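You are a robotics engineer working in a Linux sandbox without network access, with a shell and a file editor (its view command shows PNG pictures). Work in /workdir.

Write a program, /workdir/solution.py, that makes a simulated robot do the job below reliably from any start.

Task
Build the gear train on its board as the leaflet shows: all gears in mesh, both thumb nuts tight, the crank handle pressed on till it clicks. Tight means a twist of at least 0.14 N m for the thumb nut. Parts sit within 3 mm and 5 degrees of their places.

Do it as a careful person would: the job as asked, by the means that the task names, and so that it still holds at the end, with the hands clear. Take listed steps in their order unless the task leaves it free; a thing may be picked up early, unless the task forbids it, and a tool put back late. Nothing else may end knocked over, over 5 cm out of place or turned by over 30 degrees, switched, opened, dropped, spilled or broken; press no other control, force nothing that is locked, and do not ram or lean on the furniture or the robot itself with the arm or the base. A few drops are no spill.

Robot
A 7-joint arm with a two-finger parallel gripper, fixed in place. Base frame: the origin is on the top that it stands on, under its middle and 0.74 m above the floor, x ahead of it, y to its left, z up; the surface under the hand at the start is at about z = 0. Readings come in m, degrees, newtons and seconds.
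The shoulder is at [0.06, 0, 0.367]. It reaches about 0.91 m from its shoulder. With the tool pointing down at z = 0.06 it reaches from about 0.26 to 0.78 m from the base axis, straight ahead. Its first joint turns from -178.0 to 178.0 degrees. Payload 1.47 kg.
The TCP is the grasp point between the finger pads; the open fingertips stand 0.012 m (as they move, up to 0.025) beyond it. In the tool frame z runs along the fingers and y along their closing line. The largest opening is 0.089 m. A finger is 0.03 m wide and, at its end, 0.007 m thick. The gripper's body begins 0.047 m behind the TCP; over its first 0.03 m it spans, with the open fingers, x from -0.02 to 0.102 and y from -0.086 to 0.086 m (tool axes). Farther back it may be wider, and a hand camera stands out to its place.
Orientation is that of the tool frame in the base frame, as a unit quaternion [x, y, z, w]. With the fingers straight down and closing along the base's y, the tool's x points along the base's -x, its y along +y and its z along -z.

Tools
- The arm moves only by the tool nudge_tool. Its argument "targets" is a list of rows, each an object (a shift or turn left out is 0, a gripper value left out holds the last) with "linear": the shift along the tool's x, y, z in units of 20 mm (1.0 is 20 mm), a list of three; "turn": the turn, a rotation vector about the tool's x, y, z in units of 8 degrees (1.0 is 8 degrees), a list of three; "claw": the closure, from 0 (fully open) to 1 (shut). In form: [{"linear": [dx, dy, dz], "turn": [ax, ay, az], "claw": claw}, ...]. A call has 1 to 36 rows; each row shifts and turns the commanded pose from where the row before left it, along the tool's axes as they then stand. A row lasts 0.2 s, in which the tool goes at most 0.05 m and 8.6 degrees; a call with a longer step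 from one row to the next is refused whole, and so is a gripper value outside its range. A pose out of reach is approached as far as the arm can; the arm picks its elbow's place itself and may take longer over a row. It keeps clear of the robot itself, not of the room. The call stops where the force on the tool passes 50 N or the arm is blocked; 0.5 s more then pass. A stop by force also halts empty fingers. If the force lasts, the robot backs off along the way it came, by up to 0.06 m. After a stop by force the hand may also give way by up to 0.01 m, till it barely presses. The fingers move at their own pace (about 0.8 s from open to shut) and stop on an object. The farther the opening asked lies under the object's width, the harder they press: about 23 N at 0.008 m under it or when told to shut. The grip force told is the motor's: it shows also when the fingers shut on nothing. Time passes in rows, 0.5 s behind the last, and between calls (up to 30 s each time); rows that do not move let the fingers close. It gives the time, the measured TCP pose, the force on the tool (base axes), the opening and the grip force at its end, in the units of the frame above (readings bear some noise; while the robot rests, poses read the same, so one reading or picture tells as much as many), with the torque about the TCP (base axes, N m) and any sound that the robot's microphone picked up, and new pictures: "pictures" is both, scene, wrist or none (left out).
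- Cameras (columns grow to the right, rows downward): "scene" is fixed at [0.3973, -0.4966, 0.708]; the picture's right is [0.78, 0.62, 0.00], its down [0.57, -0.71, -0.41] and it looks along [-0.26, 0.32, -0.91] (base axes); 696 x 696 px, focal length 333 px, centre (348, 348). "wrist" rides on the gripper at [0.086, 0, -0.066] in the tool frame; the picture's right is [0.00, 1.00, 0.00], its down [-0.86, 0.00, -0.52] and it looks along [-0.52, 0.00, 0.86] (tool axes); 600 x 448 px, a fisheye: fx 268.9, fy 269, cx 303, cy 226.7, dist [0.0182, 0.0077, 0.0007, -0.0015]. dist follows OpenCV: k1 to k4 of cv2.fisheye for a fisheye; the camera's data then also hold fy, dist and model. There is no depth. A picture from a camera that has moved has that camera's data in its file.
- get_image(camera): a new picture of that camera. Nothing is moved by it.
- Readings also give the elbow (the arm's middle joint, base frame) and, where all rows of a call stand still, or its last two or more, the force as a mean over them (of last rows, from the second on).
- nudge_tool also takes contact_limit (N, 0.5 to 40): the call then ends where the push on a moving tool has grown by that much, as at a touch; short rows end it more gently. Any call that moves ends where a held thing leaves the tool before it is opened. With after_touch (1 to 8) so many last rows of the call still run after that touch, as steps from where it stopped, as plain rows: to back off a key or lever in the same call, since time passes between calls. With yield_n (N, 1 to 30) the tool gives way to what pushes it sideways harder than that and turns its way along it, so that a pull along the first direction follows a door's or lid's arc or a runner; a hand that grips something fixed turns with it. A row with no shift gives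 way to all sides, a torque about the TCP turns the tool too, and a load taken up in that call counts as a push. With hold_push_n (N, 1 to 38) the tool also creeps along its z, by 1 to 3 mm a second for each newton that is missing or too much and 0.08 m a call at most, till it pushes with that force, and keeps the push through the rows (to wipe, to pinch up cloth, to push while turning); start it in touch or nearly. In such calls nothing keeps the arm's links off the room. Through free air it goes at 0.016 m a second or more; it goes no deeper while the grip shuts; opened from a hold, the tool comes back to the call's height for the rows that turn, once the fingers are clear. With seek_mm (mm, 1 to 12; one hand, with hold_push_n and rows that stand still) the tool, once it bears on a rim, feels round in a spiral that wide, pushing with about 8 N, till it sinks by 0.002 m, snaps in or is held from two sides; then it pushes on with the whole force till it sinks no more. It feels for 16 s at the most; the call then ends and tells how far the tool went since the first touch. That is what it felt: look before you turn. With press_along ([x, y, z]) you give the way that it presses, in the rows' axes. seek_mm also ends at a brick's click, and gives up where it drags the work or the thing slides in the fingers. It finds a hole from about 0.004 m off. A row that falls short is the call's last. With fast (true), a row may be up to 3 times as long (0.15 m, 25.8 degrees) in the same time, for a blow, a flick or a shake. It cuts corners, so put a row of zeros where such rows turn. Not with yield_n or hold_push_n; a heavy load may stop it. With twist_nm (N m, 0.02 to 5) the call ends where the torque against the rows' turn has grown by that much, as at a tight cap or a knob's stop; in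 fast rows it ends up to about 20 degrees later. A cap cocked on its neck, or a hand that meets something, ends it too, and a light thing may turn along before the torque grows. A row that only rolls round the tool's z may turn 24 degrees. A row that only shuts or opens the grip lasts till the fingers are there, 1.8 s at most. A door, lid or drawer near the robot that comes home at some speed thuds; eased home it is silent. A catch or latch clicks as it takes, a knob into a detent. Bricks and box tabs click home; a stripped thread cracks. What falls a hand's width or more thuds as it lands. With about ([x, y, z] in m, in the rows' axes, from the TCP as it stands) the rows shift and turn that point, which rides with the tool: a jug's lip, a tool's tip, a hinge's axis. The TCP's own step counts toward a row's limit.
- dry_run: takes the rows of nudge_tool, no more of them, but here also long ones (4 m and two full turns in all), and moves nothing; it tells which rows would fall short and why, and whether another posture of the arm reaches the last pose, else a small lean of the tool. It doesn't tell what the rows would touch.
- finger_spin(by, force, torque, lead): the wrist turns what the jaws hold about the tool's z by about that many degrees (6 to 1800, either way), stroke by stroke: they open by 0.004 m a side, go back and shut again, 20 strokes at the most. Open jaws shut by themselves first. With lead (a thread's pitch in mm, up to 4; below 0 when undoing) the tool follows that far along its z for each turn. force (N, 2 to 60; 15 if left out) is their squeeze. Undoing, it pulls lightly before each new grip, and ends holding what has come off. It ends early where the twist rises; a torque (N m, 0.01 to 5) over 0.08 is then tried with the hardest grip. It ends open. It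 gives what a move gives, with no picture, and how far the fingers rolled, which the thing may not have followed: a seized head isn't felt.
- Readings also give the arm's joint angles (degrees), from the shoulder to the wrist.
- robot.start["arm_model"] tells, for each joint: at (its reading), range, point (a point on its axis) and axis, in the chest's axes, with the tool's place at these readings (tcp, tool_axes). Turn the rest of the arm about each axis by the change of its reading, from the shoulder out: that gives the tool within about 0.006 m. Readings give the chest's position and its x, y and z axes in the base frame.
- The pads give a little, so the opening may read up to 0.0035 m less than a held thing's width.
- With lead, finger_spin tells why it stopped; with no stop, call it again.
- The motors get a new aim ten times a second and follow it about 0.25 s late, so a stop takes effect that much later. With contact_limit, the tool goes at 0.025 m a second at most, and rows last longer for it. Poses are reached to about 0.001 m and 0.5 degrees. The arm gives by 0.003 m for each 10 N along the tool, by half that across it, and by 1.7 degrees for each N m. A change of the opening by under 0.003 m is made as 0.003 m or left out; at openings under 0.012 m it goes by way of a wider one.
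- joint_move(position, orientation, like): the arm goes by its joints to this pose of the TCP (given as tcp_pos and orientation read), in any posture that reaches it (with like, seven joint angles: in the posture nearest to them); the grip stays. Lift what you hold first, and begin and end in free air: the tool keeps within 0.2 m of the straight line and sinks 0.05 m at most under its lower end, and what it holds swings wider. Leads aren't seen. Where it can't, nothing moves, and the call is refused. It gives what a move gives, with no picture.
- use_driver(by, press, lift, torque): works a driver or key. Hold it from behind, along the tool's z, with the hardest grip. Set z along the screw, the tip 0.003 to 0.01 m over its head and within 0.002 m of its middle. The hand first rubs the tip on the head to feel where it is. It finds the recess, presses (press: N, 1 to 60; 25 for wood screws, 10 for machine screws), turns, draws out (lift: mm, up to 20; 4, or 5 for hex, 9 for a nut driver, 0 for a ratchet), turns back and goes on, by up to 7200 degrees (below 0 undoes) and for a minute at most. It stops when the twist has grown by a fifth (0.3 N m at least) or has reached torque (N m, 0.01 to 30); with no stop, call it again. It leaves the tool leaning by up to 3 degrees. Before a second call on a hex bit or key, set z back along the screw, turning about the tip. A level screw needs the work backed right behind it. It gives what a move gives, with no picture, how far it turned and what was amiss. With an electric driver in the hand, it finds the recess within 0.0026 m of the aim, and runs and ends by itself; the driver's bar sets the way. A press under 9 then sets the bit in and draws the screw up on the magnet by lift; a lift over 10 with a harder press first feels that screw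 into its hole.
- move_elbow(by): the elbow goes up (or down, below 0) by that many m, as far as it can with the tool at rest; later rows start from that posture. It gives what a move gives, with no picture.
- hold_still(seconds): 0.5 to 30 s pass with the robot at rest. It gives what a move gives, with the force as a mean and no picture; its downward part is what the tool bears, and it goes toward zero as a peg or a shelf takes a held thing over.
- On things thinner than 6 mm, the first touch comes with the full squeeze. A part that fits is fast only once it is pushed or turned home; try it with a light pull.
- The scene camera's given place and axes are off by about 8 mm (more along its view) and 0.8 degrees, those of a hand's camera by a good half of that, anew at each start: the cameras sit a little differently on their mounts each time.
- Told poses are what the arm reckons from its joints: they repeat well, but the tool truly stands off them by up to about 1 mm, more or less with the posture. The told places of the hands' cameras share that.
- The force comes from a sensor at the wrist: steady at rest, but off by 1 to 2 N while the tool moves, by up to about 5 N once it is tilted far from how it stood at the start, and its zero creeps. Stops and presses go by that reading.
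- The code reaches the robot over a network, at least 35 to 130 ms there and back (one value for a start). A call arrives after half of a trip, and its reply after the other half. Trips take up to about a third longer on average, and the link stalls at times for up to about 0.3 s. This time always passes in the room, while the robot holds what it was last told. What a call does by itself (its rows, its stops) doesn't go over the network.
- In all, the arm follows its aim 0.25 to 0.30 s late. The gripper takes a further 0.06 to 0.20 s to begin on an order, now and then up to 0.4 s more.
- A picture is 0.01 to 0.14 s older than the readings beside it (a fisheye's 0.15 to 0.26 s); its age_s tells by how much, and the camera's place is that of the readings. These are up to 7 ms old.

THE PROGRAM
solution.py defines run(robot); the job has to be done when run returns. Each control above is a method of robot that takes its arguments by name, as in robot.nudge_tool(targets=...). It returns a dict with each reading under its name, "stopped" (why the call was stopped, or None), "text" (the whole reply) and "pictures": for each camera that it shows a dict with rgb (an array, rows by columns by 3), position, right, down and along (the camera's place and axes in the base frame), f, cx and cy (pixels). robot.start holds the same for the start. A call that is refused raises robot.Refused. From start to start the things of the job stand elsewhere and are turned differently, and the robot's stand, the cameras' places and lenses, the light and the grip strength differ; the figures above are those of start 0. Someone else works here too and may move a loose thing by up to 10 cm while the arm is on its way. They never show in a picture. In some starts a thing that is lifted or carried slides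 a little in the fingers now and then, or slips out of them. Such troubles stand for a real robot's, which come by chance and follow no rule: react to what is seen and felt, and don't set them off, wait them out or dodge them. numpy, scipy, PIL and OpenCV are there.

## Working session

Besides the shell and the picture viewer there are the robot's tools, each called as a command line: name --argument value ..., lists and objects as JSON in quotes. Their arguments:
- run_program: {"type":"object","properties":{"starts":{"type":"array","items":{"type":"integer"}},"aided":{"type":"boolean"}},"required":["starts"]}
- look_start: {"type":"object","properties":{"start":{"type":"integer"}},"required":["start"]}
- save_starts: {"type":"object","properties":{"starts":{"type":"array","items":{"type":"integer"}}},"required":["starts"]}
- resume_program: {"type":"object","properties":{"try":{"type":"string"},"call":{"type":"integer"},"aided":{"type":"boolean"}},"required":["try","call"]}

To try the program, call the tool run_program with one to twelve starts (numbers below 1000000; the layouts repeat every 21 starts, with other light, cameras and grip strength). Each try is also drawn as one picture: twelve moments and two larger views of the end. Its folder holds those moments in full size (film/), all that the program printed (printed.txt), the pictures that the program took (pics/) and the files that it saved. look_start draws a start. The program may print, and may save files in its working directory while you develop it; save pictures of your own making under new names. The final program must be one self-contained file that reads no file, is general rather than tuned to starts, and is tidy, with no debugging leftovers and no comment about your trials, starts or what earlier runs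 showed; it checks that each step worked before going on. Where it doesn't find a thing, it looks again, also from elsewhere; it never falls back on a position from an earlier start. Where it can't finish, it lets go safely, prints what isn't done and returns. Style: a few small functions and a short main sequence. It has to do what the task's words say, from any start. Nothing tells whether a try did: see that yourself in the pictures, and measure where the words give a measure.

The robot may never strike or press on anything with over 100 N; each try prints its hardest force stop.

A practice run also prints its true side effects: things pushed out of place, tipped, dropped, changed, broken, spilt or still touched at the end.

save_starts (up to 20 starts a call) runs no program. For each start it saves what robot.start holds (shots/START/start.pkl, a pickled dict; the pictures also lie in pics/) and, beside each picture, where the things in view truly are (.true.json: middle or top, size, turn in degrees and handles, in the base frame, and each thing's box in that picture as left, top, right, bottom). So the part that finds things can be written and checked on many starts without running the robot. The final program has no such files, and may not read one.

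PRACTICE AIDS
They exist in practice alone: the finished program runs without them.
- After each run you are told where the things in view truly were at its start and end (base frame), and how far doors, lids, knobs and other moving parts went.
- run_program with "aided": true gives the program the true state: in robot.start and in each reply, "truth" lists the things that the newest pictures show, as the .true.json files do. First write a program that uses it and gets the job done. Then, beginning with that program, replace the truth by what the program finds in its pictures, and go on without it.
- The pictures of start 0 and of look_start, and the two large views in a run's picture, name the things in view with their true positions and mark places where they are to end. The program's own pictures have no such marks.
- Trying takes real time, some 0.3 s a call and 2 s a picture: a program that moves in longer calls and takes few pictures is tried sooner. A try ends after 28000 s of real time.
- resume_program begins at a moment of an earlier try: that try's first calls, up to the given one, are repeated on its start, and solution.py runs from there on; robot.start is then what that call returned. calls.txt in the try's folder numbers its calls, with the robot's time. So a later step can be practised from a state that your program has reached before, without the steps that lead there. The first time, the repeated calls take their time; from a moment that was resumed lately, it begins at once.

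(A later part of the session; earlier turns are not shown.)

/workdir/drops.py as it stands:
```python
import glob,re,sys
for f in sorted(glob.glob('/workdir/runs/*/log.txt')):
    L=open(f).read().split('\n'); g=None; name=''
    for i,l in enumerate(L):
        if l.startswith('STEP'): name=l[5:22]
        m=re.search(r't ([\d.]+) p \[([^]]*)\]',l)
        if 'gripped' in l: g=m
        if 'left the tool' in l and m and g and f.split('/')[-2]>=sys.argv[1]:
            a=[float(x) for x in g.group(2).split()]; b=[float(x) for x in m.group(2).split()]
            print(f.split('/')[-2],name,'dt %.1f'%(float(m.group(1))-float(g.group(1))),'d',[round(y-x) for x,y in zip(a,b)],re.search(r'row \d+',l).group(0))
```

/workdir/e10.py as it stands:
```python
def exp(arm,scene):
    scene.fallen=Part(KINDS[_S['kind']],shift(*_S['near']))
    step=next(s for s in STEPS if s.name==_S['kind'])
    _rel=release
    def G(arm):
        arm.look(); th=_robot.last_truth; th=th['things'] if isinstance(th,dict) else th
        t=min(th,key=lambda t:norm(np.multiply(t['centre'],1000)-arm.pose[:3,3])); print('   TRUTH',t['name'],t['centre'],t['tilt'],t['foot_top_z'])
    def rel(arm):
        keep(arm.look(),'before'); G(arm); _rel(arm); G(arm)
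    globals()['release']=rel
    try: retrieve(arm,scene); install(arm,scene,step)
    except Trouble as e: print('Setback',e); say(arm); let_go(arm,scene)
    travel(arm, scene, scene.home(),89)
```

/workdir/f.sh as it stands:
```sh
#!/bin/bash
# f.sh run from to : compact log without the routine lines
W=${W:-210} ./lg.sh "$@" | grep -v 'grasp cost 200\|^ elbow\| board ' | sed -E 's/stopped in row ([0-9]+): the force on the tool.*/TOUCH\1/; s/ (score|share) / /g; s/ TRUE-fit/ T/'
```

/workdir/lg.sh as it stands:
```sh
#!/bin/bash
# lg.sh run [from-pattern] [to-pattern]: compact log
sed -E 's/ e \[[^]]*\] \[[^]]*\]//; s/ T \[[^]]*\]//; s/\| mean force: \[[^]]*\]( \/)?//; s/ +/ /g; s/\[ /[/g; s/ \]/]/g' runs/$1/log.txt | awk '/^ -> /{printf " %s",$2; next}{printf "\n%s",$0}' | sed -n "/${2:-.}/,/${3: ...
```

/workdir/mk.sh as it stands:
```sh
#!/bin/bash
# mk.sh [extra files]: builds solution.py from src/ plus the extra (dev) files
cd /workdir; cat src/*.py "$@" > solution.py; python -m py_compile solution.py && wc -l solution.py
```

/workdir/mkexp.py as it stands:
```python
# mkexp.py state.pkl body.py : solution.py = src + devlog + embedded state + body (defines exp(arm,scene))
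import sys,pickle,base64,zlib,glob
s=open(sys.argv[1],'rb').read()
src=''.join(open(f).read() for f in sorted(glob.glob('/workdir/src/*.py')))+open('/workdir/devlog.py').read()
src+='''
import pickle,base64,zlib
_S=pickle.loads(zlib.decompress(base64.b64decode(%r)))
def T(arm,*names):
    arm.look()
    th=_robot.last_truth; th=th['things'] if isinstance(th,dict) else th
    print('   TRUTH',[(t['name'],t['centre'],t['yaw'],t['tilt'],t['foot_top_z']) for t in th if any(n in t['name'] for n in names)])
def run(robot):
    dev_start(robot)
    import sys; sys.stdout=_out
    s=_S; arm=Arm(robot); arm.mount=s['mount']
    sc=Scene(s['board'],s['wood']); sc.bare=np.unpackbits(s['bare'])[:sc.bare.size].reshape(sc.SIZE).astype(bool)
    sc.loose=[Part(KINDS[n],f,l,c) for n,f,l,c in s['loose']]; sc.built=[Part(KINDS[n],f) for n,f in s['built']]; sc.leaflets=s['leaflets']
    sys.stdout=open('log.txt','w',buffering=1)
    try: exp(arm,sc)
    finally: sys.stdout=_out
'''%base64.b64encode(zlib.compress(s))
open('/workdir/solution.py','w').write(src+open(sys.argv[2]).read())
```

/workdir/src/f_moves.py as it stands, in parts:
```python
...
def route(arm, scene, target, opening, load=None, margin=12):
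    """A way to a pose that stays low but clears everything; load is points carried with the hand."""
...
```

```bash
cd /workdir; W=200 ./f.sh 028_start26 | head -50;  python mkexp.py runs/026_start25/search_071.pkl e10.py
```

```text
 searched red gear 0.69 [382.17 -185.17 21.83] tilt 4 T [-1.1 -4.8 11.] tilt 180/4
 crown [0.05 0.04 0.12]
 level [0.65] free 0.74
 resting 1 [379.41 -185.21 0.] tilt 0
 grasp cost 140 (60, -84, 79)
 gripped t 742.3 p [381. -181.4 25.1] F [-0.2, -1.7, 1.3] w 79.2 23.9 q [-23, 48, 21, 124, -74, 77, 174] stops so far: 2, the hardest at 58 N
 lowered to 45.5, left -0.7 t 755.0 p [519. 28.5 47.8] F [-0.2, -1.0, 0.0] w 79.2 24.5 q [10, 49, 12, 102, -49, 72, -22] | stops so far: 2, the hardest at 58 N
 TRUTH double gear [0.515, 0.014, 0.048] 73 [-0.009, 0.105]
 TRUTH double gear [0.528, 0.038, 0.011] 0 [0.0, 0.022]
 searched red gear 0.85 [528.47 40.36 6.39] tilt 9 T [-2.6 -0.9 -4.4] tilt 0/9
 crown [0.34 0.6 0.56]
 level [0.76] free 0.68
 located red gear 0 0.77 0.68 [529.58 38.87 10.99] -1.2483090609683873 x_008_near
 grasp cost 2 (0, -21, 33.3)
 gripped t 798.1 p [529.7 38.5 36.2] F [0.0, 0.2, 0.5] w 33.7 24.8 q [-7, 35, 10, 126, -16, 20, 32] stops so far: 2, the hardest at 58 N
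 in hand [0.54 0.48 0.43 0.44 0.44 0.43 0.37 0.16] [0.2 -0.85 0.18] [0.13 0.6 0.18] swell -0.15 T [-1.3 1.6 -0.9] tilt 0/1 x_009_held
 lowered to 68.0, left -0.2 t 810.3 p [261.3 -301.4 104.2] F [-1.6, -1.9, 0.4] w 33.7 24.8 q [-47, 9, -9, 151, 4, 20, 9] | stops so far: 2, the hardest at 58 N
 lowered to 44.5, left 0.2 t 813.0 p [261.6 -301.2 81.1] F [-1.5, -2.5, 0.5] w 33.7 24.9 q [-48, 14, -7, 150, 7, 16, 7] | stops so far: 2, the hardest at 58 N
 lowered to 32.5, left 0.6 t 816.2 p [261.4 -301.3 69.5] F [-1.5, -2.2, 0.6] w 33.7 24.6 q [-48, 17, -6, 150, 8, 14, 6] | stops so far: 2, the hardest at 58 N
 TRUTH double gear [0.26, -0.3, 0.045] 0 [0.033, 0.056]
 TRUTH double gear [0.26, -0.3, 0.044] 0 [0.033, 0.055]
 inspected red gear 0.70 [-0.19 0.14 -0.35] yaw 36.0 T [-2.2 0.2 -0.7] tilt 0/0 x_011_seat
```

resume_program --try "026_start25" --call 468 --aided true

```text
start 25: the program ran to its end; ended at 937 s after 87 calls; force stops 2, the hardest at 50 N; side effects: none; picture: runs/029_start25/film.png
truly, at the start (base frame, m): drive pinion middle [0.372, -0.066, 0.029], turned -37.0 degrees; double gear middle [0.463, 0.185, 0.011], turned 167.0 degrees; double gear middle [0.215, 0.096, 0.011], turned -50.0 degrees; double gear middle [0.169, 0.222, 0.011], turned -58.0 degrees; output gear middle [0.401, 0.032, 0.012], turned -130.0 degrees; short spacer middle [0.281, -0.398, 0.006], turned -172.0 degrees; short spacer middle [0.194, -0.53, 0.006], turned -98.0 degrees; medium spacer middle [0.403, -0.428, 0.012], turned -76.0 degrees; medium spacer middle [0.198, -0.667, 0.012], turned -79.0 degrees; long spacer middle [0.154, -0.265, 0.017], turned 5.0 degrees; bridge bar middle [0.406, -0.234, 0.005], turned -54.0 degrees;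 hand crank middle [0.007, -0.277, 0.011], turned -172.0 degrees; output pointer middle [0.222, -0.739, 0.005], turned -71.0 degrees; thumb nut middle [0.348, -0.46, 0.007], turned -26.0 degrees; thumb nut middle [0.413, -0.334, 0.007], turned 130.0 degrees; crank handle middle [0.212, -0.43, 0.009], turned -90.0 degrees
truly, at the end (base frame, m): drive pinion middle [0.419, -0.015, 0.013], turned -48.0 degrees; double gear middle [0.305, -0.071, 0.029], turned 82.0 degrees; double gear middle [0.215, 0.096, 0.011], turned -50.0 degrees; double gear middle [0.26, -0.252, 0.055], turned -171.0 degrees; output gear middle [0.401, 0.032, 0.012], turned -130.0 degrees; short spacer middle [0.26, -0.2, 0.027], turned 153.0 degrees; short spacer middle [0.194, -0.53, 0.006], turned -98.0 degrees; medium spacer middle [0.198, -0.667, 0.012], turned -79.0 degrees; long spacer middle [0.123, -0.274, 0.01], turned 100.0 degrees; bridge bar middle [0.406, -0.234, 0.005], turned -54.0 degrees; hand crank middle [0.007, -0.277, 0.011], turned -172.0 degrees; output pointer middle [0.222, -0.739, 0.005], turned -71.0 degrees; thumb nut middle [0.348, -0.46, 0.007], turned -26.0 degrees; thumb nut middle [0.415, -0.334, 0.007], turned 132.0 degrees; crank handle middle [0.212, -0.43, 0.009], turned -90.0 degrees; gear train leaflet middle [0.577, -0.213, 0.133], turned -91.0 degrees
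```

```bash
cd /workdir; W=200 ./f.sh 029_start25 | head -50
```

```text
 searched green gear 0.00
 located green gear 0 0.78 0.69 [169.35 223.74 10.99] 2.4908611484874217 x_015_near
 grasp cost 16 (5, -46, 33.3)
 gripped t 893.6 p [169.5 223.5 37.3] F [0.6, -0.4, 0.6] w 33.6 28.1 q [167, -34, -128, 159, -82, 26, 101] stops so far: 2, the hardest at 50 N
 unwind [159.8 -35.7 -119.9 160.2 -79.9 29.6 98.2] True
 in hand [0.37 0.28 0.27 0.39 0.21 0.4 0.16 0.4] [2.62 -0.14 -0.14] [0.23 11.47 0.52] swell -0.00 T [-0.5 0.8 -0.2] tilt 12/11 x_016_held
 in hand [0.47 0.41 0.37 0.37 0.29 0.37 0.27 0.2] [0.26 0.06 0.17] [-0.26 0.14 -0.09] swell -0.09 T [0.1 0.5 0.2] tilt 0/0 x_017_held
 lowered to 81.0, left -0.7 t 916.1 p [259.9 -257.6 117.7] F [0.9, 1.0, -0.3] w 33.6 28.0 q [-54, 8, -3, 147, 16, 40, 25] | stops so far: 2, the hardest at 50 N
 lowered to 56.0, left 0.6 t 918.7 p [259.7 -257.6 94.] F [2.5, -0.8, -0.7] w 33.6 28.2 q [-54, 12, -3, 147, 18, 36, 23] | stops so far: 2, the hardest at 50 N
 lowered to 44.0, left 0.0 t 921.9 p [260.1 -257.6 81.4] F [0.6, 1.2, 0.4] w 33.6 28.1 q [-54, 15, -2, 146, 19, 34, 22] | stops so far: 2, the hardest at 50 N
 TRUTH double gear [0.26, -0.252, 0.055] 1 [0.044, 0.067]
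 TRUTH double gear [0.26, -0.252, 0.055] 0 [0.044, 0.066]
 inspected green gear 0.66 [-0.17 -0.08 -0.1] yaw -20.8 T [-0.4 0.1 -0.1] tilt 0/0 x_019_seat
```

```bash
cd /workdir
./mk.sh devlog.py; cat chk.py
```

```text
1692 solution.py
"""chk.py RUN : one line per start with setbacks"""
import sys,glob,re
for d in sorted(glob.glob(f'/workdir/runs/{sys.argv[1]}_start*'),key=lambda d:int(d.split('start')[-1])):
    L=open(d+'/log.txt').read().split('\n'); out=[]; step=''
    for l in L:
        if l.startswith('STEP'): step=l
        if l.startswith(('Setback','Not done','The gear')): out.append(('[%s] '%step[5:] if l[0]=='S' else '')+l.replace('Setback: ','')[:60])
    print(d.split('/')[-1],' | '.join(out)[:900])
```

run_program --starts '[42,43,44,45,48,49,51,52,56,57]' --aided true

```text
start 42: the program ran to its end; ended at 1300 s after 709 calls; force stops 0; side effects: none; picture: runs/030_start42/film.png
truly, at the start (base frame, m): drive pinion middle [0.41, 0.07, 0.029], turned -125.0 degrees; double gear middle [0.378, 0.309, 0.011], turned -39.0 degrees; double gear middle [0.175, 0.114, 0.011], turned -62.0 degrees; double gear middle [0.212, 0.346, 0.011], turned -172.0 degrees; output gear middle [0.334, 0.17, 0.012], turned 109.0 degrees; short spacer middle [0.331, -0.346, 0.006], turned -13.0 degrees; short spacer middle [0.418, -0.234, 0.006], turned 90.0 degrees; medium spacer middle [0.326, -0.411, 0.012], turned -156.0 degrees; medium spacer middle [0.36, -0.562, 0.012], turned 124.0 degrees; long spacer middle [0.39, -0.516, 0.017], turned -134.0 degrees; bridge bar middle [0.397, -0.105, 0.005], turned -54.0 degrees; hand crank middle [0.161, -0.638, 0.011], turned -139.0 degrees; output pointer middle [0.408, -0.452,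 0.005], turned 87.0 degrees; thumb nut middle [0.191, -0.358, 0.007], turned -17.0 degrees; thumb nut middle [0.344, -0.466, 0.007], turned 66.0 degrees; crank handle middle [0.374, -0.374, 0.009], turned -126.0 degrees
truly, at the end (base frame, m): drive pinion middle [0.26, -0.045, 0.05], turned -151.0 degrees; double gear middle [0.26, -0.097, 0.032], turned -169.0 degrees; double gear middle [0.26, -0.15, 0.043], turned -53.0 degrees; double gear middle [0.26, -0.203, 0.055], turned 69.0 degrees; output gear middle [0.26, -0.255, 0.067], turned 32.0 degrees; medium spacer middle [0.26, -0.097, 0.055], turned -175.0 degrees; bridge bar middle [0.26, -0.15, 0.071], turned -90.0 degrees; hand crank middle [0.26, -0.032, 0.079], turned 89.0 degrees; output pointer middle [0.26, -0.267, 0.073], turned -88.0 degrees; thumb nut middle [0.26, -0.097, 0.084], turned 38.0 degrees; thumb nut middle [0.26, -0.203, 0.084], turned 97.0 degrees; crank handle middle [0.26, -0.015, 0.09], turned 32.0 degrees; gear train leaflet middle [0.572, -0.147, 0.133], turned -89.0 degrees
built 15 | Setback: the short spacer is no longer where it was

start 43: the program ran to its end; ended at 1393 s after 710 calls; force stops 0; side effects: none; picture: runs/030_start43/film.png
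truly, at the start (base frame, m): drive pinion middle [0.436, 0.17, 0.029], turned 31.0 degrees; double gear middle [0.109, 0.474, 0.011], turned -3.0 degrees; double gear middle [0.333, 0.229, 0.011], turned -59.0 degrees; double gear middle [0.036, 0.344, 0.011], turned -43.0 degrees; output gear middle [0.165, 0.299, 0.012], turned -1.0 degrees; short spacer middle [0.414, 0.121, 0.006], turned -77.0 degrees; short spacer middle [0.469, 0.108, 0.006], turned 106.0 degrees; medium spacer middle [0.526, -0.378, 0.012], turned 138.0 degrees; medium spacer middle [0.641, -0.268, 0.012], turned 176.0 degrees; long spacer middle [0.504, -0.208, 0.017], turned 7.0 degrees; bridge bar middle [0.644, -0.035, 0.005], turned -39.0 degrees; hand crank middle [0.683, -0.151, 0.011], turned -78.0 degrees; output pointer middle [0.807, -0.256, 0.005], turned 79.0 degrees; thumb nut middle [0.536, 0.043, 0.007], turned -59.0 degrees; thumb nut middle [0.58, -0.168, 0.007], turned 144.0 degrees; crank handle middle [0.563, -0.062, 0.009], turned 139.0 degrees
truly, at the end (base frame, m): drive pinion middle [0.251, 0.117, 0.05], turned 15.0 degrees; double gear middle [0.288, 0.08, 0.032], turned -122.0 degrees; double gear middle [0.325, 0.043, 0.043], turned -129.0 degrees; double gear middle [0.362, 0.005, 0.055], turned 175.0 degrees; output gear middle [0.4, -0.032, 0.067], turned -43.0 degrees; medium spacer middle [0.288, 0.08, 0.055], turned -126.0 degrees; bridge bar middle [0.325, 0.042, 0.071], turned -45.0 degrees; hand crank middle [0.242, 0.125, 0.079], turned 135.0 degrees; output pointer middle [0.408, -0.04, 0.073], turned -43.0 degrees; thumb nut middle [0.288, 0.08, 0.084], turned -39.0 degrees; thumb nut middle [0.363, 0.005, 0.084], turned -156.0 degrees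; crank handle middle [0.23, 0.137, 0.09], turned 7.0 degrees; gear train leaflet middle [0.551, 0.268, 0.133], turned -45.0 degrees
built 15 | Setback: something is in the way of the bridge bar

start 44: the program ran to its end; ended at 1667 s after 975 calls; force stops 0; side effects: none; picture: runs/030_start44/film.png
truly, at the start (base frame, m): drive pinion middle [0.373, -0.166, 0.029], turned -30.0 degrees; double gear middle [0.488, 0.08, 0.011], turned -105.0 degrees; double gear middle [0.2, -0.058, 0.011], turned -39.0 degrees; double gear middle [0.269, 0.083, 0.011], turned -21.0 degrees; output gear middle [0.338, -0.041, 0.012], turned -75.0 degrees; short spacer middle [0.281, -0.585, 0.006], turned 176.0 degrees; short spacer middle [0.233, -0.659, 0.006], turned 76.0 degrees; medium spacer middle [0.151, -0.305, 0.012], turned -170.0 degrees; medium spacer middle [0.299, -0.544, 0.012], turned -128.0 degrees; long spacer middle [0.434, -0.382, 0.017], turned -26.0 degrees; bridge bar middle [0.12, -0.491, 0.005], turned -96.0 degrees; hand crank middle [0.186, -0.58, 0.011], turned 153.0 degrees; output pointer middle [0.435, -0.708, 0.005], turned -110.0 degrees; thumb nut middle [0.399, -0.258, 0.007], turned -34.0 degrees; thumb nut middle [0.559, -0.587, 0.007], turned 100.0 degrees; crank handle middle [0.424, -0.483, 0.009], turned 143.0 degrees
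truly, at the end (base frame, m): drive pinion middle [0.26, -0.195, 0.05], turned -30.0 degrees; double gear middle [0.26, -0.247, 0.032], turned -168.0 degrees; double gear middle [0.26, -0.3, 0.043], turned -112.0 degrees; double gear middle [0.26, -0.352, 0.055], turned -111.0 degrees; output gear middle [0.26, -0.405, 0.068], turned -147.0 degrees; bridge bar middle [0.26, -0.3, 0.071], turned -90.0 degrees; hand crank middle [0.186, -0.58, 0.011], turned 153.0 degrees; output pointer middle [0.435, -0.708, 0.005], turned -110.0 degrees; thumb nut middle [0.26, -0.247, 0.084], turned -23.0 degrees; thumb nut middle [0.622, -0.566, 0.007], turned 52.0 degrees; crank handle middle [0.424, -0.483, 0.009], turned 143.0 degrees; gear train leaflet middle [0.579, -0.314, 0.133], turned -89.0 degrees
built 12 | Setback: the short spacer is not in the fingers | Setback: the thumb nut is no longer where it was | Setback: the thumb nut cannot be grasped where it is | Setback: no thumb nut was found | Setback: the thumb nut cannot be grasped where it is | Setback: no thumb nut was found | Setback: no thumb nut was found | Setback: no thumb nut was found | Setback: no thumb nut was found | Not done: thumb nut, handle, crank with handle, pointer

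start 45: the program ran to its end; ended at 1394 s after 776 calls; force stops 0; side effects: none; picture: runs/030_start45/film.png
truly, at the start (base frame, m): drive pinion middle [0.339, -0.072, 0.029], turned 83.0 degrees; double gear middle [0.398, 0.202, 0.011], turned 44.0 degrees; double gear middle [0.2, 0.056, 0.011], turned -48.0 degrees; double gear middle [0.263, 0.213, 0.011], turned 10.0 degrees; output gear middle [0.39, 0.053, 0.012], turned -93.0 degrees; short spacer middle [0.238, -0.455, 0.006], turned 3.0 degrees; short spacer middle [0.213, -0.402, 0.006], turned -77.0 degrees; medium spacer middle [0.312, -0.729, 0.012], turned 134.0 degrees; medium spacer middle [0.372, -0.497, 0.012], turned 54.0 degrees; long spacer middle [0.033, -0.233, 0.017], turned -22.0 degrees; bridge bar middle [0.345, -0.356, 0.005], turned 42.0 degrees; hand crank middle [0.313, -0.503, 0.011], turned 119.0 degrees; output pointer middle [0.052, -0.461, 0.005], turned 156.0 degrees; thumb nut middle [0.311, -0.148, 0.007], turned -131.0 degrees; thumb nut middle [0.207, -0.597, 0.007], turned -115.0 degrees; crank handle middle [0.42, -0.654, 0.009], turned -141.0 degrees
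truly, at the end (base frame, m): drive pinion middle [0.21, -0.095, 0.05], turned 90.0 degrees; double gear middle [0.21, -0.147, 0.032], turned -48.0 degrees; double gear middle [0.21, -0.2, 0.043], turned -137.0 degrees; double gear middle [0.21, -0.252, 0.055], turned -113.0 degrees; output gear middle [0.21, -0.305, 0.067], turned 153.0 degrees; medium spacer middle [0.21, -0.147, 0.055], turned 73.0 degrees; bridge bar middle [0.21, -0.2, 0.071], turned 90.0 degrees; hand crank middle [0.21, -0.082, 0.079], turned 90.0 degrees; output pointer middle [0.211, -0.317, 0.073], turned -87.0 degrees; thumb nut middle [0.21, -0.147, 0.084], turned -141.0 degrees; thumb nut middle [0.21, -0.253, 0.084], turned -81.0 degrees; crank handle middle [0.21, -0.065, 0.09], turned -64.0 degrees; gear train leaflet middle [0.521, -0.243, 0.133], turned -89.0 degrees
built 15 | Setback: the handle is no longer where it was

start 48: the program ran to its end; ended at 296 s after 182 calls; force stops 0; side effects: none; picture: runs/030_start48/film.png
truly, at the start (base frame, m): drive pinion middle [0.373, 0.119, 0.029], turned -161.0 degrees; double gear middle [0.464, 0.278, 0.011], turned 116.0 degrees; double gear middle [0.17, 0.12, 0.011], turned -37.0 degrees; double gear middle [0.205, 0.289, 0.011], turned -55.0 degrees; output gear middle [0.406, 0.012, 0.012], turned 172.0 degrees; short spacer middle [0.383, -0.462, 0.006], turned 128.0 degrees; short spacer middle [0.39, -0.358, 0.006], turned -112.0 degrees; medium spacer middle [0.166, -0.103, 0.012], turned -110.0 degrees; medium spacer middle [0.139, -0.169, 0.012], turned -147.0 degrees; long spacer middle [0.364, -0.212, 0.017], turned -153.0 degrees; bridge bar middle [0.4, -0.289, 0.005], turned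 24.0 degrees; hand crank middle [0.418, -0.098, 0.011], turned 164.0 degrees; output pointer middle [0.436, -0.182, 0.005], turned -97.0 degrees; thumb nut middle [0.395, -0.532, 0.007], turned -39.0 degrees; thumb nut middle [0.211, -0.444, 0.007], turned 113.0 degrees; crank handle middle [0.285, -0.383, 0.009], turned -68.0 degrees
truly, at the end (base frame, m): drive pinion middle [0.373, 0.119, 0.029], turned -161.0 degrees; double gear middle [0.464, 0.278, 0.011], turned 116.0 degrees; double gear middle [0.17, 0.12, 0.011], turned -37.0 degrees; double gear middle [0.205, 0.289, 0.011], turned -55.0 degrees; output gear middle [0.406, 0.012, 0.012], turned 172.0 degrees; short spacer middle [0.383, -0.462, 0.006], turned 128.0 degrees; short spacer middle [0.26, -0.15, 0.027], turned -112.0 degrees; medium spacer middle [0.166, -0.103, 0.012], turned -110.0 degrees; medium spacer middle [0.139, -0.169, 0.012], turned -147.0 degrees; long spacer middle [0.364, -0.212, 0.017], turned -153.0 degrees; bridge bar middle [0.4, -0.289, 0.005], turned 24.0 degrees; hand crank middle [0.418, -0.098, 0.011], turned 164.0 degrees; output pointer middle [0.436, -0.182, 0.005], turned -97.0 degrees; thumb nut middle [0.395, -0.532, 0.007], turned -39.0 degrees; thumb nut middle [0.211, -0.444, 0.007], turned 113.0 degrees; crank handle middle [0.285, -0.383, 0.009], turned -68.0 degrees
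built 1 | Setback: the way is barred | Setback: the way is barred | Setback: the way is barred | Setback: the medium spacer cannot be grasped where it is | Setback: the way is barred | Setback: the way is barred | Setback: the way is barred | Setback: the medium spacer cannot be grasped where it is | Not done: medium spacer, long spacer, pinion, blue gear, red gear, gre

start 49: the program ran to its end; ended at 1454 s after 807 calls; force stops 0; side effects: none; picture: runs/030_start49/film.png
truly, at the start (base frame, m): drive pinion middle [0.379, 0.289, 0.029], turned 168.0 degrees; double gear middle [0.478, 0.708, 0.011], turned -32.0 degrees; double gear middle [0.173, 0.549, 0.011], turned -26.0 degrees; double gear middle [0.187, 0.71, 0.011], turned 37.0 degrees; output gear middle [0.417, 0.553, 0.012], turned -104.0 degrees; short spacer middle [0.26, -0.042, 0.006], turned 127.0 degrees; short spacer middle [0.442, 0.057, 0.006], turned 56.0 degrees; medium spacer middle [0.322, 0.067, 0.012], turned -120.0 degrees; medium spacer middle [0.373, 0.12, 0.012], turned 3.0 degrees; long spacer middle [0.429, -0.166, 0.017], turned -83.0 degrees; bridge bar middle [0.049, 0.273, 0.005], turned 22.0 degrees; hand crank middle [0.413, -0.099, 0.011], turned 109.0 degrees; output pointer middle [0.378, 0.222, 0.005], turned 130.0 degrees; thumb nut middle [0.207, 0.038, 0.007], turned -76.0 degrees; thumb nut middle [0.264, -0.165, 0.007], turned 106.0 degrees; crank handle middle [0.419, 0.154, 0.009], turned 144.0 degrees
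truly, at the end (base frame, m): drive pinion middle [0.26, 0.405, 0.05], turned -151.0 degrees; double gear middle [0.26, 0.353, 0.032], turned 11.0 degrees; double gear middle [0.26, 0.3, 0.043], turned -52.0 degrees; double gear middle [0.26, 0.247, 0.055], turned 8.0 degrees; output gear middle [0.26, 0.195, 0.067], turned -147.0 degrees; bridge bar middle [0.26, 0.3, 0.071], turned -90.0 degrees; hand crank middle [0.26, 0.418, 0.079], turned 89.0 degrees; output pointer middle [0.26, 0.183, 0.073], turned -87.0 degrees; thumb nut middle [0.26, 0.247, 0.084], turned 40.0 degrees; thumb nut middle [0.26, 0.353, 0.084], turned -142.0 degrees; crank handle middle [0.26, 0.435, 0.09], turned 10.0 degrees; gear train leaflet middle [0.579, 0.3, 0.133], turned -90.0 degrees
built 15 | Setback: the short spacer is no longer where it was | Setback: the way is barred | Setback: the way is barred | Setback: the way is barred | Setback: the way is barred

start 51: the program ran to its end; ended at 1366 s after 738 calls; force stops 1, the hardest at 50 N; side effects: none; picture: runs/030_start51/film.png
truly, at the start (base frame, m): drive pinion middle [0.302, 0.319, 0.029], turned 113.0 degrees; double gear middle [0.489, 0.3, 0.011], turned 29.0 degrees; double gear middle [0.25, 0.159, 0.011], turned -57.0 degrees; double gear middle [0.207, 0.314, 0.011], turned -161.0 degrees; output gear middle [0.415, 0.126, 0.012], turned -86.0 degrees; short spacer middle [0.388, -0.531, 0.006], turned 62.0 degrees; short spacer middle [0.42, -0.367, 0.006], turned 4.0 degrees; medium spacer middle [0.382, -0.161, 0.012], turned 82.0 degrees; medium spacer middle [0.428, -0.409, 0.012], turned 18.0 degrees; long spacer middle [0.308, -0.58, 0.017], turned -24.0 degrees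; bridge bar middle [0.399, 0.026, 0.005], turned -22.0 degrees; hand crank middle [0.055, -0.466, 0.011], turned 17.0 degrees; output pointer middle [0.167, -0.361, 0.005], turned -9.0 degrees; thumb nut middle [0.396, -0.286, 0.007], turned 40.0 degrees; thumb nut middle [0.519, -0.54, 0.007], turned -132.0 degrees; crank handle middle [0.319, -0.353, 0.009], turned 146.0 degrees
truly, at the end (base frame, m): drive pinion middle [0.26, 0.005, 0.05], turned 91.0 degrees; double gear middle [0.26, -0.047, 0.032], turned -48.0 degrees; double gear middle [0.26, -0.1, 0.043], turned -113.0 degrees; double gear middle [0.26, -0.152, 0.055], turned 69.0 degrees; output gear middle [0.26, -0.205, 0.067], turned -147.0 degrees; short spacer middle [0.26, -0.1, 0.06], turned 71.0 degrees; medium spacer middle [0.26, -0.047, 0.055], turned 48.0 degrees; bridge bar middle [0.26, -0.1, 0.071], turned -90.0 degrees; hand crank middle [0.26, 0.018, 0.079], turned 91.0 degrees; output pointer middle [0.261, -0.217, 0.073], turned -87.0 degrees; thumb nut middle [0.26, -0.047, 0.084], turned 37.0 degrees; thumb nut middle [0.26, -0.153, 0.084], turned -82.0 degrees; crank handle middle [0.26, 0.035, 0.09], turned 179.0 degrees; gear train leaflet middle [0.579, -0.1, 0.133], turned -90.0 degrees
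built 15 | Setback: the short spacer is no longer where it was | Setback: the short spacer is not in the fingers

start 52: the program ran to its end; ended at 1398 s after 726 calls; force stops 0; side effects: none; picture: runs/030_start52/film.png
truly, at the start (base frame, m): drive pinion middle [0.366, -0.17, 0.029], turned -129.0 degrees; double gear middle [0.382, 0.124, 0.011], turned 103.0 degrees; double gear middle [0.19, 0.0, 0.011], turned -34.0 degrees; double gear middle [0.182, 0.205, 0.011], turned -99.0 degrees; output gear middle [0.343, -0.004, 0.012], turned 74.0 degrees; short spacer middle [0.389, -0.267, 0.006], turned 24.0 degrees; short spacer middle [0.33, -0.459, 0.006], turned 11.0 degrees; medium spacer middle [0.318, -0.221, 0.012], turned -178.0 degrees; medium spacer middle [0.107, -0.34, 0.012], turned -64.0 degrees; long spacer middle [0.07, -0.423, 0.017], turned -125.0 degrees; bridge bar middle [0.074, -0.231, 0.005], turned 64.0 degrees; hand crank middle [0.144, -0.6, 0.011], turned -68.0 degrees; output pointer middle [0.31, -0.577, 0.005], turned -129.0 degrees; thumb nut middle [0.314, -0.349, 0.007], turned 131.0 degrees; thumb nut middle [0.355, -0.697, 0.007], turned -8.0 degrees; crank handle middle [0.293, -0.423, 0.009], turned 85.0 degrees
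truly, at the end (base frame, m): drive pinion middle [0.21, -0.145, 0.05], turned -150.0 degrees; double gear middle [0.21, -0.197, 0.032], turned 12.0 degrees; double gear middle [0.21, -0.25, 0.043], turned -112.0 degrees; double gear middle [0.21, -0.302, 0.055], turned -172.0 degrees; output gear middle [0.21, -0.355, 0.067], turned -26.0 degrees; bridge bar middle [0.21, -0.25, 0.071], turned 90.0 degrees; hand crank middle [0.21, -0.133, 0.079], turned 90.0 degrees; output pointer middle [0.211, -0.367, 0.073], turned -85.0 degrees; thumb nut middle [0.21, -0.197, 0.084], turned 99.0 degrees; thumb nut middle [0.21, -0.303, 0.084], turned -24.0 degrees; crank handle middle [0.21, -0.115, 0.09], turned -33.0 degrees; gear train leaflet middle [0.524, -0.275, 0.133], turned -90.0 degrees
built 15 | Setback: the medium spacer is not in the fingers

start 56: the program ran to its end; ended at 1499 s after 821 calls; force stops 0; side effects: none; picture: runs/030_start56/film.png
truly, at the start (base frame, m): drive pinion middle [0.42, -0.051, 0.029], turned 40.0 degrees; double gear middle [0.435, 0.291, 0.011], turned -68.0 degrees; double gear middle [0.169, 0.131, 0.011], turned -7.0 degrees; double gear middle [0.218, 0.3, 0.011], turned 17.0 degrees; output gear middle [0.393, 0.101, 0.012], turned 170.0 degrees; short spacer middle [0.127, -0.554, 0.006], turned 150.0 degrees; short spacer middle [0.228, -0.384, 0.006], turned 89.0 degrees; medium spacer middle [0.419, -0.159, 0.012], turned -33.0 degrees; medium spacer middle [0.363, -0.395, 0.012], turned 77.0 degrees; long spacer middle [0.098, -0.46, 0.017], turned 34.0 degrees; bridge bar middle [0.408, -0.267, 0.005], turned 48.0 degrees; hand crank middle [0.08, -0.137, 0.011], turned -178.0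 degrees; output pointer middle [0.461, -0.418, 0.005], turned 19.0 degrees; thumb nut middle [0.424, -0.514, 0.007], turned -60.0 degrees; thumb nut middle [0.274, -0.684, 0.007], turned -166.0 degrees; crank handle middle [0.262, -0.43, 0.009], turned -62.0 degrees
truly, at the end (base frame, m): drive pinion middle [0.26, -0.045, 0.05], turned -31.0 degrees; double gear middle [0.26, -0.097, 0.032], turned -167.0 degrees; double gear middle [0.26, -0.15, 0.043], turned -113.0 degrees; double gear middle [0.26, -0.203, 0.055], turned -111.0 degrees; output gear middle [0.26, -0.255, 0.067], turned 92.0 degrees; medium spacer middle [0.26, -0.098, 0.055], turned 123.0 degrees; bridge bar middle [0.26, -0.15, 0.071], turned -90.0 degrees; hand crank middle [0.26, -0.032, 0.079], turned 89.0 degrees; output pointer middle [0.26, -0.267, 0.073], turned -88.0 degrees; thumb nut middle [0.26, -0.097, 0.084], turned -23.0 degrees; thumb nut middle [0.26, -0.203, 0.084], turned -143.0 degrees; crank handle middle [0.26, -0.015, 0.09], turned -170.0 degrees; gear train leaflet middle [0.579, -0.15, 0.133], turned -90.0 degrees
built 15 | Setback: the blue gear is not in the fingers | Setback: the crank is no longer where it was

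start 57: the program ran to its end; ended at 1398 s after 737 calls; force stops 0; side effects: none; picture: runs/030_start57/film.png
truly, at the start (base frame, m): drive pinion middle [0.489, 0.214, 0.029], turned 179.0 degrees; double gear middle [0.34, 0.334, 0.011], turned 50.0 degrees; double gear middle [0.262, 0.187, 0.011], turned -29.0 degrees; double gear middle [0.142, 0.332, 0.011], turned -23.0 degrees; output gear middle [0.399, -0.054, 0.012], turned 71.0 degrees; short spacer middle [0.546, -0.373, 0.006], turned 169.0 degrees; short spacer middle [0.278, -0.46, 0.006], turned 145.0 degrees; medium spacer middle [0.424, -0.134, 0.012], turned 99.0 degrees; medium spacer middle [0.181, -0.309, 0.012], turned 9.0 degrees; long spacer middle [0.317, -0.489, 0.017], turned 178.0 degrees; bridge bar middle [0.375, -0.339, 0.005], turned 96.0 degrees; hand crank middle [0.083, -0.159, 0.011], turned -75.0 degrees; output pointer middle [0.204, -0.414, 0.005], turned 158.0 degrees; thumb nut middle [0.243, -0.319, 0.007], turned 149.0 degrees; thumb nut middle [0.475, -0.365, 0.007], turned -70.0 degrees; crank handle middle [0.358, -0.172, 0.009], turned 159.0 degrees
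truly, at the end (base frame, m): drive pinion middle [0.26, 0.006, 0.05], turned -149.0 degrees; double gear middle [0.26, -0.047, 0.032], turned -49.0 degrees; double gear middle [0.26, -0.1, 0.043], turned -113.0 degrees; double gear middle [0.26, -0.153, 0.055], turned -110.0 degrees; output gear middle [0.26, -0.205, 0.067], turned 32.0 degrees; medium spacer middle [0.26, -0.047, 0.055], turned 144.0 degrees; bridge bar middle [0.26, -0.1, 0.071], turned 90.0 degrees; hand crank middle [0.26, 0.018, 0.079], turned 91.0 degrees; output pointer middle [0.261, -0.217, 0.073], turned -88.0 degrees; thumb nut middle [0.26, -0.047, 0.084], turned -142.0 degrees; thumb nut middle [0.26, -0.153, 0.084], turned -22.0 degrees; crank handle middle [0.26, 0.035, 0.09], turned -40.0 degrees; gear train leaflet middle [0.579, -0.1, 0.133], turned -90.0 degrees
built 15 | Setback: the output gear is not in the fingers
```

```bash
cd /workdir; W=260 ./f.sh 030_start48 'STEP medium spacer 3 0' 'STEP medium spacer 3 4' | cut -c1-330; echo; grep -n "cannot\|barred\|unwind" runs/030_start49/log.txt | cut -c1-300; echo; grep -B5 -A2 "in the way" runs/030_start43/log.txt | cut -c1-400; echo; grep -m1 -B6 -A2 "stops so far" runs/030_start51/log.txt | cut -c1-400
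```

```text
STEP medium spacer 3 0 t 185.3
 located medium spacer 0 0.75 0.81 [166.42 -104.51 11.37] 0.0 x_028_near
 grasp cost 82 (15, -1, 20)
 unwind [-51.2 -13.6 31.4 178.5 -4.4 25.4 147.9] False
 cannot would fall short: row 6, 7, 8 (row 6: the arm would meet the robot's body; short by 0.009 m and 0.0 degrees; no clear posture reaches the last pose from here; it does with the tool turned by [0.0, 15.0, 3.0] degrees about the base axes)
Setback: the way is barred
 t 200.7 p [307.1 -186.5 289.6] F [-0.1, -0.1, -0.1] w 88.7 0.2 q [-36, -30, -1, 151, -1, 59, 0] | 
STEP medium spacer 3 1 t 200.7
 located medium spacer 0 0.80 0.81 [166.39 -103.99 11.38] 0.0 x_029_near
 grasp cost 94 (20, -121, 20)
 unwind [-52.6 -13.3 33.2 178.2 -4.2 25.4 147.4] False
 cannot would fall short: row 12, 13, 14 (row 12: the arm would meet the robot's body; short by 0.008 m and 0.0 degrees; another posture of the arm reaches the last pose)
Setback: the way is barred
 t 215.5 p [307.5 -186.1 290.] F [-0.1, -0.1, 0.1] w 88.7 0.0 q [-36, -30, -1, 151, -1, 59, 1] | 
STEP medium spacer 3 2 t 215.5
 located medium spacer 0 0.79 0.82 [166.47 -104.24 11.38] 0.0 x_030_near
 grasp cost 129 (60, 139, 20)
 unwind [-51.1 -13.6 31.4 178.5 -4.4 25.2 147.2] False
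 cannot would fall short: row 13, 14, 15 (row 13: the arm would meet the robot's body; short by 0.022 m and 0.0 degrees; another posture of the arm reaches the last pose)
Setback: the way is barred
 t 230.9 p [307.4 -186. 290.2] F [-0.3, -0.1, 0.0] w 88.7 0.1 q [-35, -30, -2, 151, -1, 59, 1] | 
STEP medium spacer 3 3 t 230.9
 located medium spacer 0 0.79 0.77 [166.42 -104.09 11.38] 0.0 x_031_near
Setback: the medium spacer cannot be grasped where it is
 t 238.6 p [206.1 -93.1 93.9] F [-0.3, 0.1, 0.0] w 88.7 0.0 q [-52, -14, 32, 178, -4, 25, 148] 
STEP medium spacer 3 4 t 238.6

186:  unwind [ 73.3  -0.4  19.2 166.2   1.3  19.4  -1. ] False
187:  cannot would fall short: row 7, 8 (row 7: the arm would meet the robot's body; short by 0.014 m and 0.0 degrees; no clear posture reaches the last pose from here; it does with the tool turned by [-8.0, -13.0, 0.0] degrees about the base axes)
188:Setback: the way is barred
196:  unwind [ 71.2  -0.8  21.3 166.2   1.   19.7  -0.9] False
197:  cannot would fall short: row 13, 14 (row 13: the arm would meet the robot's body; short by 0.015 m and 0.0 degrees; no clear posture reaches the last pose from here; it does with the tool turned by [-15.0, -3.0, 0.0] degrees about the base axes)
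198:Setback: the way is barred
215:  unwind [  76.1   58.    24.5   84.   149.9  -44.7 -143.2] True
228:  unwind [  23.1   28.    40.1  117.5  161.1  -44.5 -106.2] True
232:  unwind [ 31.4  -2.1 -18.1 166.5  -1.   40.4   0.4] False
233:  cannot would fall short: row 6, 7, 8, 9 (row 6: joint 4 at its end (1 is at the shoulder); short by 0.029 m and 1.0 degrees; no clear posture reaches the last pose from here; it does with the tool turned by [-3.0, 15.0, 0.0] degrees about the base axes)
234:Setback: the way is barred
240:  unwind [ 31.3  -1.9 -17.1 166.5  -1.   40.2   0.7] False
241:  cannot would fall short: row 10, 11, 12, 13, 14 (row 10: the arm would meet the robot's body; short by 0.032 m and 11.0 degrees; no clear posture reaches the last pose from here; it does with the tool turned by [-4.0, 15.0, 0.0] degrees about the base axes)
242:Setback: the way is barred

  located bridge bar 0 score 0.61 share 0.75 [644.15 -33.13   4.76] 140.92805147592284
      -> x_055_near
    grasp cost 6 (0, -36, 22)
    elbow [ 19.  51. -24.  97.  30.  38.  17.] [ 15.  50. -20.  98.  24.  37.  20.] [-1.56  0.07 -0.14]
    pick stopped t 583.6 p [646.6 -32.8  34.4] e [-0. -0.  0.] [ 0.  0. -0.] F [-1.1, -1.0, 2.0] T [0.13, -0.12, -0.02] w 33.1 0.1 q [14, 51, -19, 96, 25, 36, 20] | stopped in row 8: the force on the tool changed by as much as was asked; the commanded pose now lies on the row's line, as far along as the tool got
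Setback: something is in the way of the bridge bar
    t 584.5 p [644.2 -32.7  41.1] e [-0.23 -0.36  0.46] [-0.2  0.2  0.1] F [-0.8, -0.2, -0.2] T [0.05, -0.11, -0.02] w 33.1 0.1 q [14, 50, -19, 97, 25, 37, 21] | 
STEP bridge bar 2 1 t 584.5

  inspected short spacer share 0.72 [ 0.01  0.02 -0.32] yaw 105.0 TRUE-fit [-1.  -0.1 -0.6] tilt 0/0
      -> x_032_seat
STEP medium spacer 3 0 t 241.0
  located medium spacer 0 score 0.80 share 0.84 [ 383.03 -161.91   11.38] 0.0
      -> x_033_near
    grasp cost 1 (0, -3, 20)
    gripped t 254.6 p [ 383.  -161.5   34.1] e [-0.24  1.14  0.25] [-0.1  0.  -0. ] F [-0.1, 0.1, 0.2] T [-0.03, -0.01, 0.0] w 19.6 28.1 q [-31, 24, 3, 149, -8, 6, 9] | mean force: [-0.04, 0.19, 0.21] / stops so far: 1, the hardest at 50 N
    in hand [0.59 0.51 0.54 0.55 0.57 0.57 0.3  0.53] [-0.58  0.05 -0.19] [-0.11 -0.06  0.01] swell -0.02 TRUE-fit [-1.  -0.3 -0.2] tilt 0/1
      -> x_034_held
```

```bash
cd /workdir; W=200 ./f.sh 030_start44 'STEP thumb nut 3 0' 'STEP thumb nut 3 4'; python drops.py 030
```

```text
STEP thumb nut 3 0 t 887.6
 located thumb nut 0 0.79 0.96 [558.65 -587.55 7.] -19.812957435989816 x_065_near
 grasp cost 111 (45, 61, 27)
 gripped t 904.4 p [548.1 -589.3 31.9] F [-0.2, 0.4, 0.3] w 0.0 22.3 q [-62, 87, 6, 35, 47, 53, -100] 
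Setback: the thumb nut is no longer where it was
 t 906.0 p [547.7 -588.6 45.4] F [0.0, 0.4, 0.3] w 0.0 22.5 q [-62, 84, 6, 39, 47, 53, -101] | 
STEP thumb nut 3 1 t 906.0
 located thumb nut 0 0.60 0.86 [621.4 -566.09 7.] 173.3953658423858 x_068_near
Setback: the thumb nut cannot be grasped where it is
 t 946.5 p [515.6 -558.1 137.8] F [0.0, 0.4, 0.4] w 88.8 0.0 q [-69, 52, 17, 84, 55, 28, -102] 
STEP thumb nut 3 2 t 946.5
Setback: no thumb nut was found
 t 1039.4 p [23.8 -717.4 182.3] F [0.0, 0.6, 0.3] w 88.8 0.0 q [-85, 58, -15, 55, 14, 63, -6] 
STEP thumb nut 3 3 t 1039.4
 searched thumb nut 0.30 [284.38 -268.13 15.49] tilt 97 T [-6.8 -31.9 -15.9] tilt 0/97
 located thumb nut 0 0.60 0.80 [621.12 -566.07 7.] -9.843806702287559 x_106_near
Setback: the thumb nut cannot be grasped where it is
 t 1168.2 p [515. -556.2 137.7] F [0.0, 0.5, 0.1] w 88.8 0.1 q [-70, 52, 19, 85, 53, 27, -101] 
STEP thumb nut 3 4 t 1168.2
030_start44 short spacer 2 0  dt 3.9 d [-12, 185, 99] row 8
030_start51 short spacer 2 1  dt 4.0 d [-60, 203, 88] row 10
030_start51 short spacer 2 1  dt 4.0 d [-60, 203, 88] row 10
030_start52 medium spacer 1 0 dt 3.1 d [43, 62, 76] row 5
030_start56 blue gear 1 0 t 3 dt 2.7 d [0, -2, 86] row 4
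030_start57 output gear 4 0 t dt 2.9 d [-12, -11, 88] row 5
```

```bash
cd /workdir; W=230 ./f.sh 030_start51 'STEP short spacer 2 1' 'STEP medium spacer 3 0'; grep -i "stop" runs/030_start51/calls.txt | head; ls runs/030_start51 | grep -v "^x_\|^state" | head; cat runs/030_start51/printed.txt | head -5; W=200 ./f.sh 021_start6 'STEP medium spacer 3 0' 'STEP long' | head -20
```

```text
STEP short spacer 2 1 t 156.2
 located short spacer 0 0.80 0.88 [388.25 -531.62 5.63] 0.0 x_026_near
 grasp cost 2 (0, -2, 20)
 gripped t 170.3 p [387.9 -532. 26.] F [-0.2, 0.3, 0.2] w 19.9 28.1 q [-61, 56, 4, 85, -5, 39, 4] 
 HEARD 'thud' t 174.3 p [328.3 -328.7 114.3] F [-0.2, 0.2, 0.1] w 0.0 23.1 q [-57, 16, 6, 139, -4, 26, 13] | heard: thud / stopped in row 10: the held thing left the tool; the commanded pose is now the measured one
Setback: the short spacer is not in the fingers
 t 174.3 p [328.3 -328.7 114.3] F [-0.2, 0.2, 0.1] w 0.0 23.1 q [-57, 16, 6, 139, -4, 26, 13] | heard: thud / stopped in row 10: the held thing left the tool; the commanded pose is now the measured one
STEP short spacer 2 2 t 174.3
 searched short spacer 0.88 [342.58 -383.89 7.] tilt 13 T [-2.5 0.2 1.2] tilt 0/13
 level [0.83 0.43 0.42 0.39] free 0.75
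 located short spacer 0 0.80 0.87 [341.38 -386.05 5.63] 0.0 x_030_near
 grasp cost 2 (0, -6, 20)
 gripped t 213.2 p [341.8 -385.9 25.8] F [-0.1, 0.1, 0.0] w 19.9 27.7 q [-66, 37, 10, 124, -19, 20, 20] 
 in hand [0.63 0.62 0.58 0.54 0.42 0.51 0.2 0.28] [0.89 -0.11 0.32] [0. -0.02 -0.12] swell -0.06 T [-1.2 -0.1 -0.2] tilt 0/0 x_031_held
 lowered to 68.0, left 0.4 t 226.1 p [259.9 -99.3 94.5] F [-0.1, -0.2, -0.2] w 19.9 27.9 q [-48, -9, 31, 178, 24, 11, 3] | 
 lowered to 25.0, left 0.2 t 230.3 p [259.7 -99.5 51.3] F [0.0, 0.1, 0.0] w 19.9 28.2 q [-23, 13, -20, 170, -64, -5, 66] | 
 lowered to 21.0, left 0.1 t 232.0 p [259.8 -99.5 47.2] F [0.0, 0.3, 0.0] w 19.9 27.6 q [-16, 15, -27, 169, -66, -8, 68] | 
 unwind [-52.4 2.3 16.2 176.1 -29.5 1.4 38.3] False
 inspected short spacer 0.72 [0.01 0.02 -0.32] yaw 105.0 T [-1. -0.1 -0.6] tilt 0/0 x_032_seat
STEP medium spacer 3 0 t 241.0
calls.txt
film
film.png
log.txt
pics
printed.txt
search_029.pkl
solution.py
built 15 | Setback: the short spacer is no longer where it was | Setback: the short spacer is not in the fingers
STEP medium spacer 3 0 t 153.4
 located medium spacer 0 0.74 0.80 [165.28 -102.42 11.37] 0.0 x_025_near
 grasp cost 54 (20, -121, 20)
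 unwind [-27.1 -23.6 -21.5 173.9 -12.9 44.1 8.5] False
 cannot would fall short: row 12, 13, 14 (row 12: the arm would meet the robot's body; short by 0.014 m and 0.0 degrees; another posture of the arm reaches the last pose)
Setback: the way is barred
 t 163.3 p [308.4 -185. 289.6] F [-0.2, -0.1, 0.1] w 88.7 0.1 q [-36, -30, -1, 151, 0, 59, 1] | 
STEP medium spacer 3 1 t 163.3
 located medium spacer 0 0.81 0.85 [138.51 -168.5 11.37] 0.0 x_026_near
 grasp cost 12 (10, 5, 20)
 gripped t 177.9 p [138.3 -169.2 37.1] F [-0.4, -0.2, 0.5] w 20.0 28.2 q [-54, 12, -5, 173, 13, 4, -12] 
 in hand [0.75 0.62 0.59 0.58 0.6 0.56 0.45 0.58] [-0.4 0.08 -0.12] [-0.03 0.19 -0.04] swell -0.03 T [0.7 -0.1 0.] tilt 0/0 x_027_held
 lowered to 81.0, left -0.4 t 189.1 p [260.4 -202.2 117.5] F [-0.2, 0.0, -0.1] w 20.0 28.0 q [-33, 0, -13, 158, 4, 33, 10] | 
 lowered to 25.0, left 0.9 t 194.3 p [260.3 -202.1 62.8] F [-1.2, -2.6, 0.7] w 20.0 28.1 q [-34, 13, -10, 157, 14, 21, 3] | 
 lowered to 21.0, left -0.0 t 196.0 p [260.3 -202. 57.9] F [-1.0, -0.3, 2.9] w 20.0 27.8 q [-34, 14, -10, 156, 14, 20, 2] | 
 inspected medium spacer 0.68 [0.01 0.06 -1.12] yaw 90.0 T [0.3 0.7 -1.8] tilt 0/0 x_028_seat
STEP long spacer 4 0 t 203.9
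```

```bash
cd /workdir; awk '$2>230 && $2<256' runs/030_start51/calls.txt | tr '\n' ';'; echo; grep -A3 "lowered to 21.0, left 0.1 t 232" runs/030_start51/log.txt | cut -c1-300; ls runs/030_start51/state* | head -5;  W=200 ./f.sh 021_start6 'STEP medium spacer 1 0' 'STEP short' | head -24
```

```text
137 230.3 s nudge_tool;138 232.0 s nudge_tool;139 233.2 s nudge_tool;140 234.8 s nudge_tool;141 234.9 s dry_run;142 235.1 s dry_run;143 235.9 s nudge_tool;144 237.2 s joint_move;145 237.4 s dry_run;146 240.0 s nudge_tool;147 241.0 s nudge_tool;148 241.3 s dry_run;149 243.8 s nudge_tool;150 244.8 s nudge_tool;151 245.9 s dry_run;152 248.4 s nudge_tool;153 249.2 s nudge_tool;154 250.0 s nudge_tool;155 250.8 s nudge_tool;156 253.5 s nudge_tool;157 254.6 s nudge_tool;158 255.8 s nudge_tool;
    lowered to 21.0, left 0.1 t 232.0 p [259.8 -99.5  47.2] e [ 0.88  0.32 -0.02] [ 0.   0.3 -0. ] F [0.0, 0.3, 0.0] T [-0.04, 0.0, 0.01] w 19.9 27.6 q [-16, 15, -27, 169, -66, -8, 68] | 
  unwind [-52.4   2.3  16.2 176.1 -29.5   1.4  38.3] False
    board 0.85 [ 0.16 -0.45 -0.05]
  inspected short spacer share 0.72 [ 0.01  0.02 -0.32] yaw 105.0 TRUE-fit [-1.  -0.1 -0.6] tilt 0/0
runs/030_start51/state_0139.pkl
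runs/030_start51/state_0156.pkl
runs/030_start51/state_0174.pkl
runs/030_start51/state_0241.pkl
runs/030_start51/state_0278.pkl
STEP medium spacer 1 0 t 481.7
 located medium spacer 0 0.75 0.85 [164.82 -102.63 11.38] 0.0 x_049_near
 grasp cost 58 (20, -121, 20)
 unwind [-46.6 -13.3 26.5 178.5 -6.8 26. 149.2] False
 cannot would fall short: row 12, 13, 14 (row 12: the arm would meet the robot's body; short by 0.014 m and 0.0 degrees; another posture of the arm reaches the last pose)
Setback: the way is barred
 t 497.8 p [308.4 -185.5 289.9] F [-0.1, -0.2, -0.2] w 88.7 0.0 q [-36, -29, -1, 151, 0, 59, 0] | 
STEP medium spacer 1 1 t 497.8
 located medium spacer 0 0.77 0.83 [164.8 -102.65 11.38] 0.0 x_050_near
Setback: the medium spacer cannot be grasped where it is
 t 505.6 p [203.7 -92. 93.5] F [-0.6, -0.8, -0.4] w 88.7 0.1 q [-51, -14, 32, 179, -4, 25, 147] 
STEP medium spacer 1 2 t 505.6
 located medium spacer 0 0.76 0.82 [164.74 -102.73 11.38] 0.0 x_051_near
Setback: the medium spacer cannot be grasped where it is
 t 511.1 p [204.1 -91.9 93.6] F [-0.8, -0.4, -0.2] w 88.7 0.1 q [-50, -14, 29, 179, -5, 25, 148] 
STEP medium spacer 1 3 t 511.1
 located medium spacer 0 0.78 0.87 [164.88 -102.67 11.38] 0.0 x_052_near
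Setback: the medium spacer cannot be grasped where it is
 t 516.6 p [203.9 -92.1 93.3] F [-0.6, -0.4, 0.0] w 88.7 0.1 q [-50, -13, 30, 179, -5, 25, 148] 
STEP medium spacer 1 4 t 516.6
 located medium spacer 0 0.80 0.87 [164.98 -103.02 11.38] 0.0 x_053_near
 grasp cost 58 (20, -121, 20)
 unwind [-50.6 -13.6 30.8 178.6 -4.5 25.3 147.5] False
 cannot would fall short: row 12, 13, 14 (row 12: the arm would meet the robot's body; short by 0.014 m and 0.0 degrees; another posture of the arm reaches the last pose)
```

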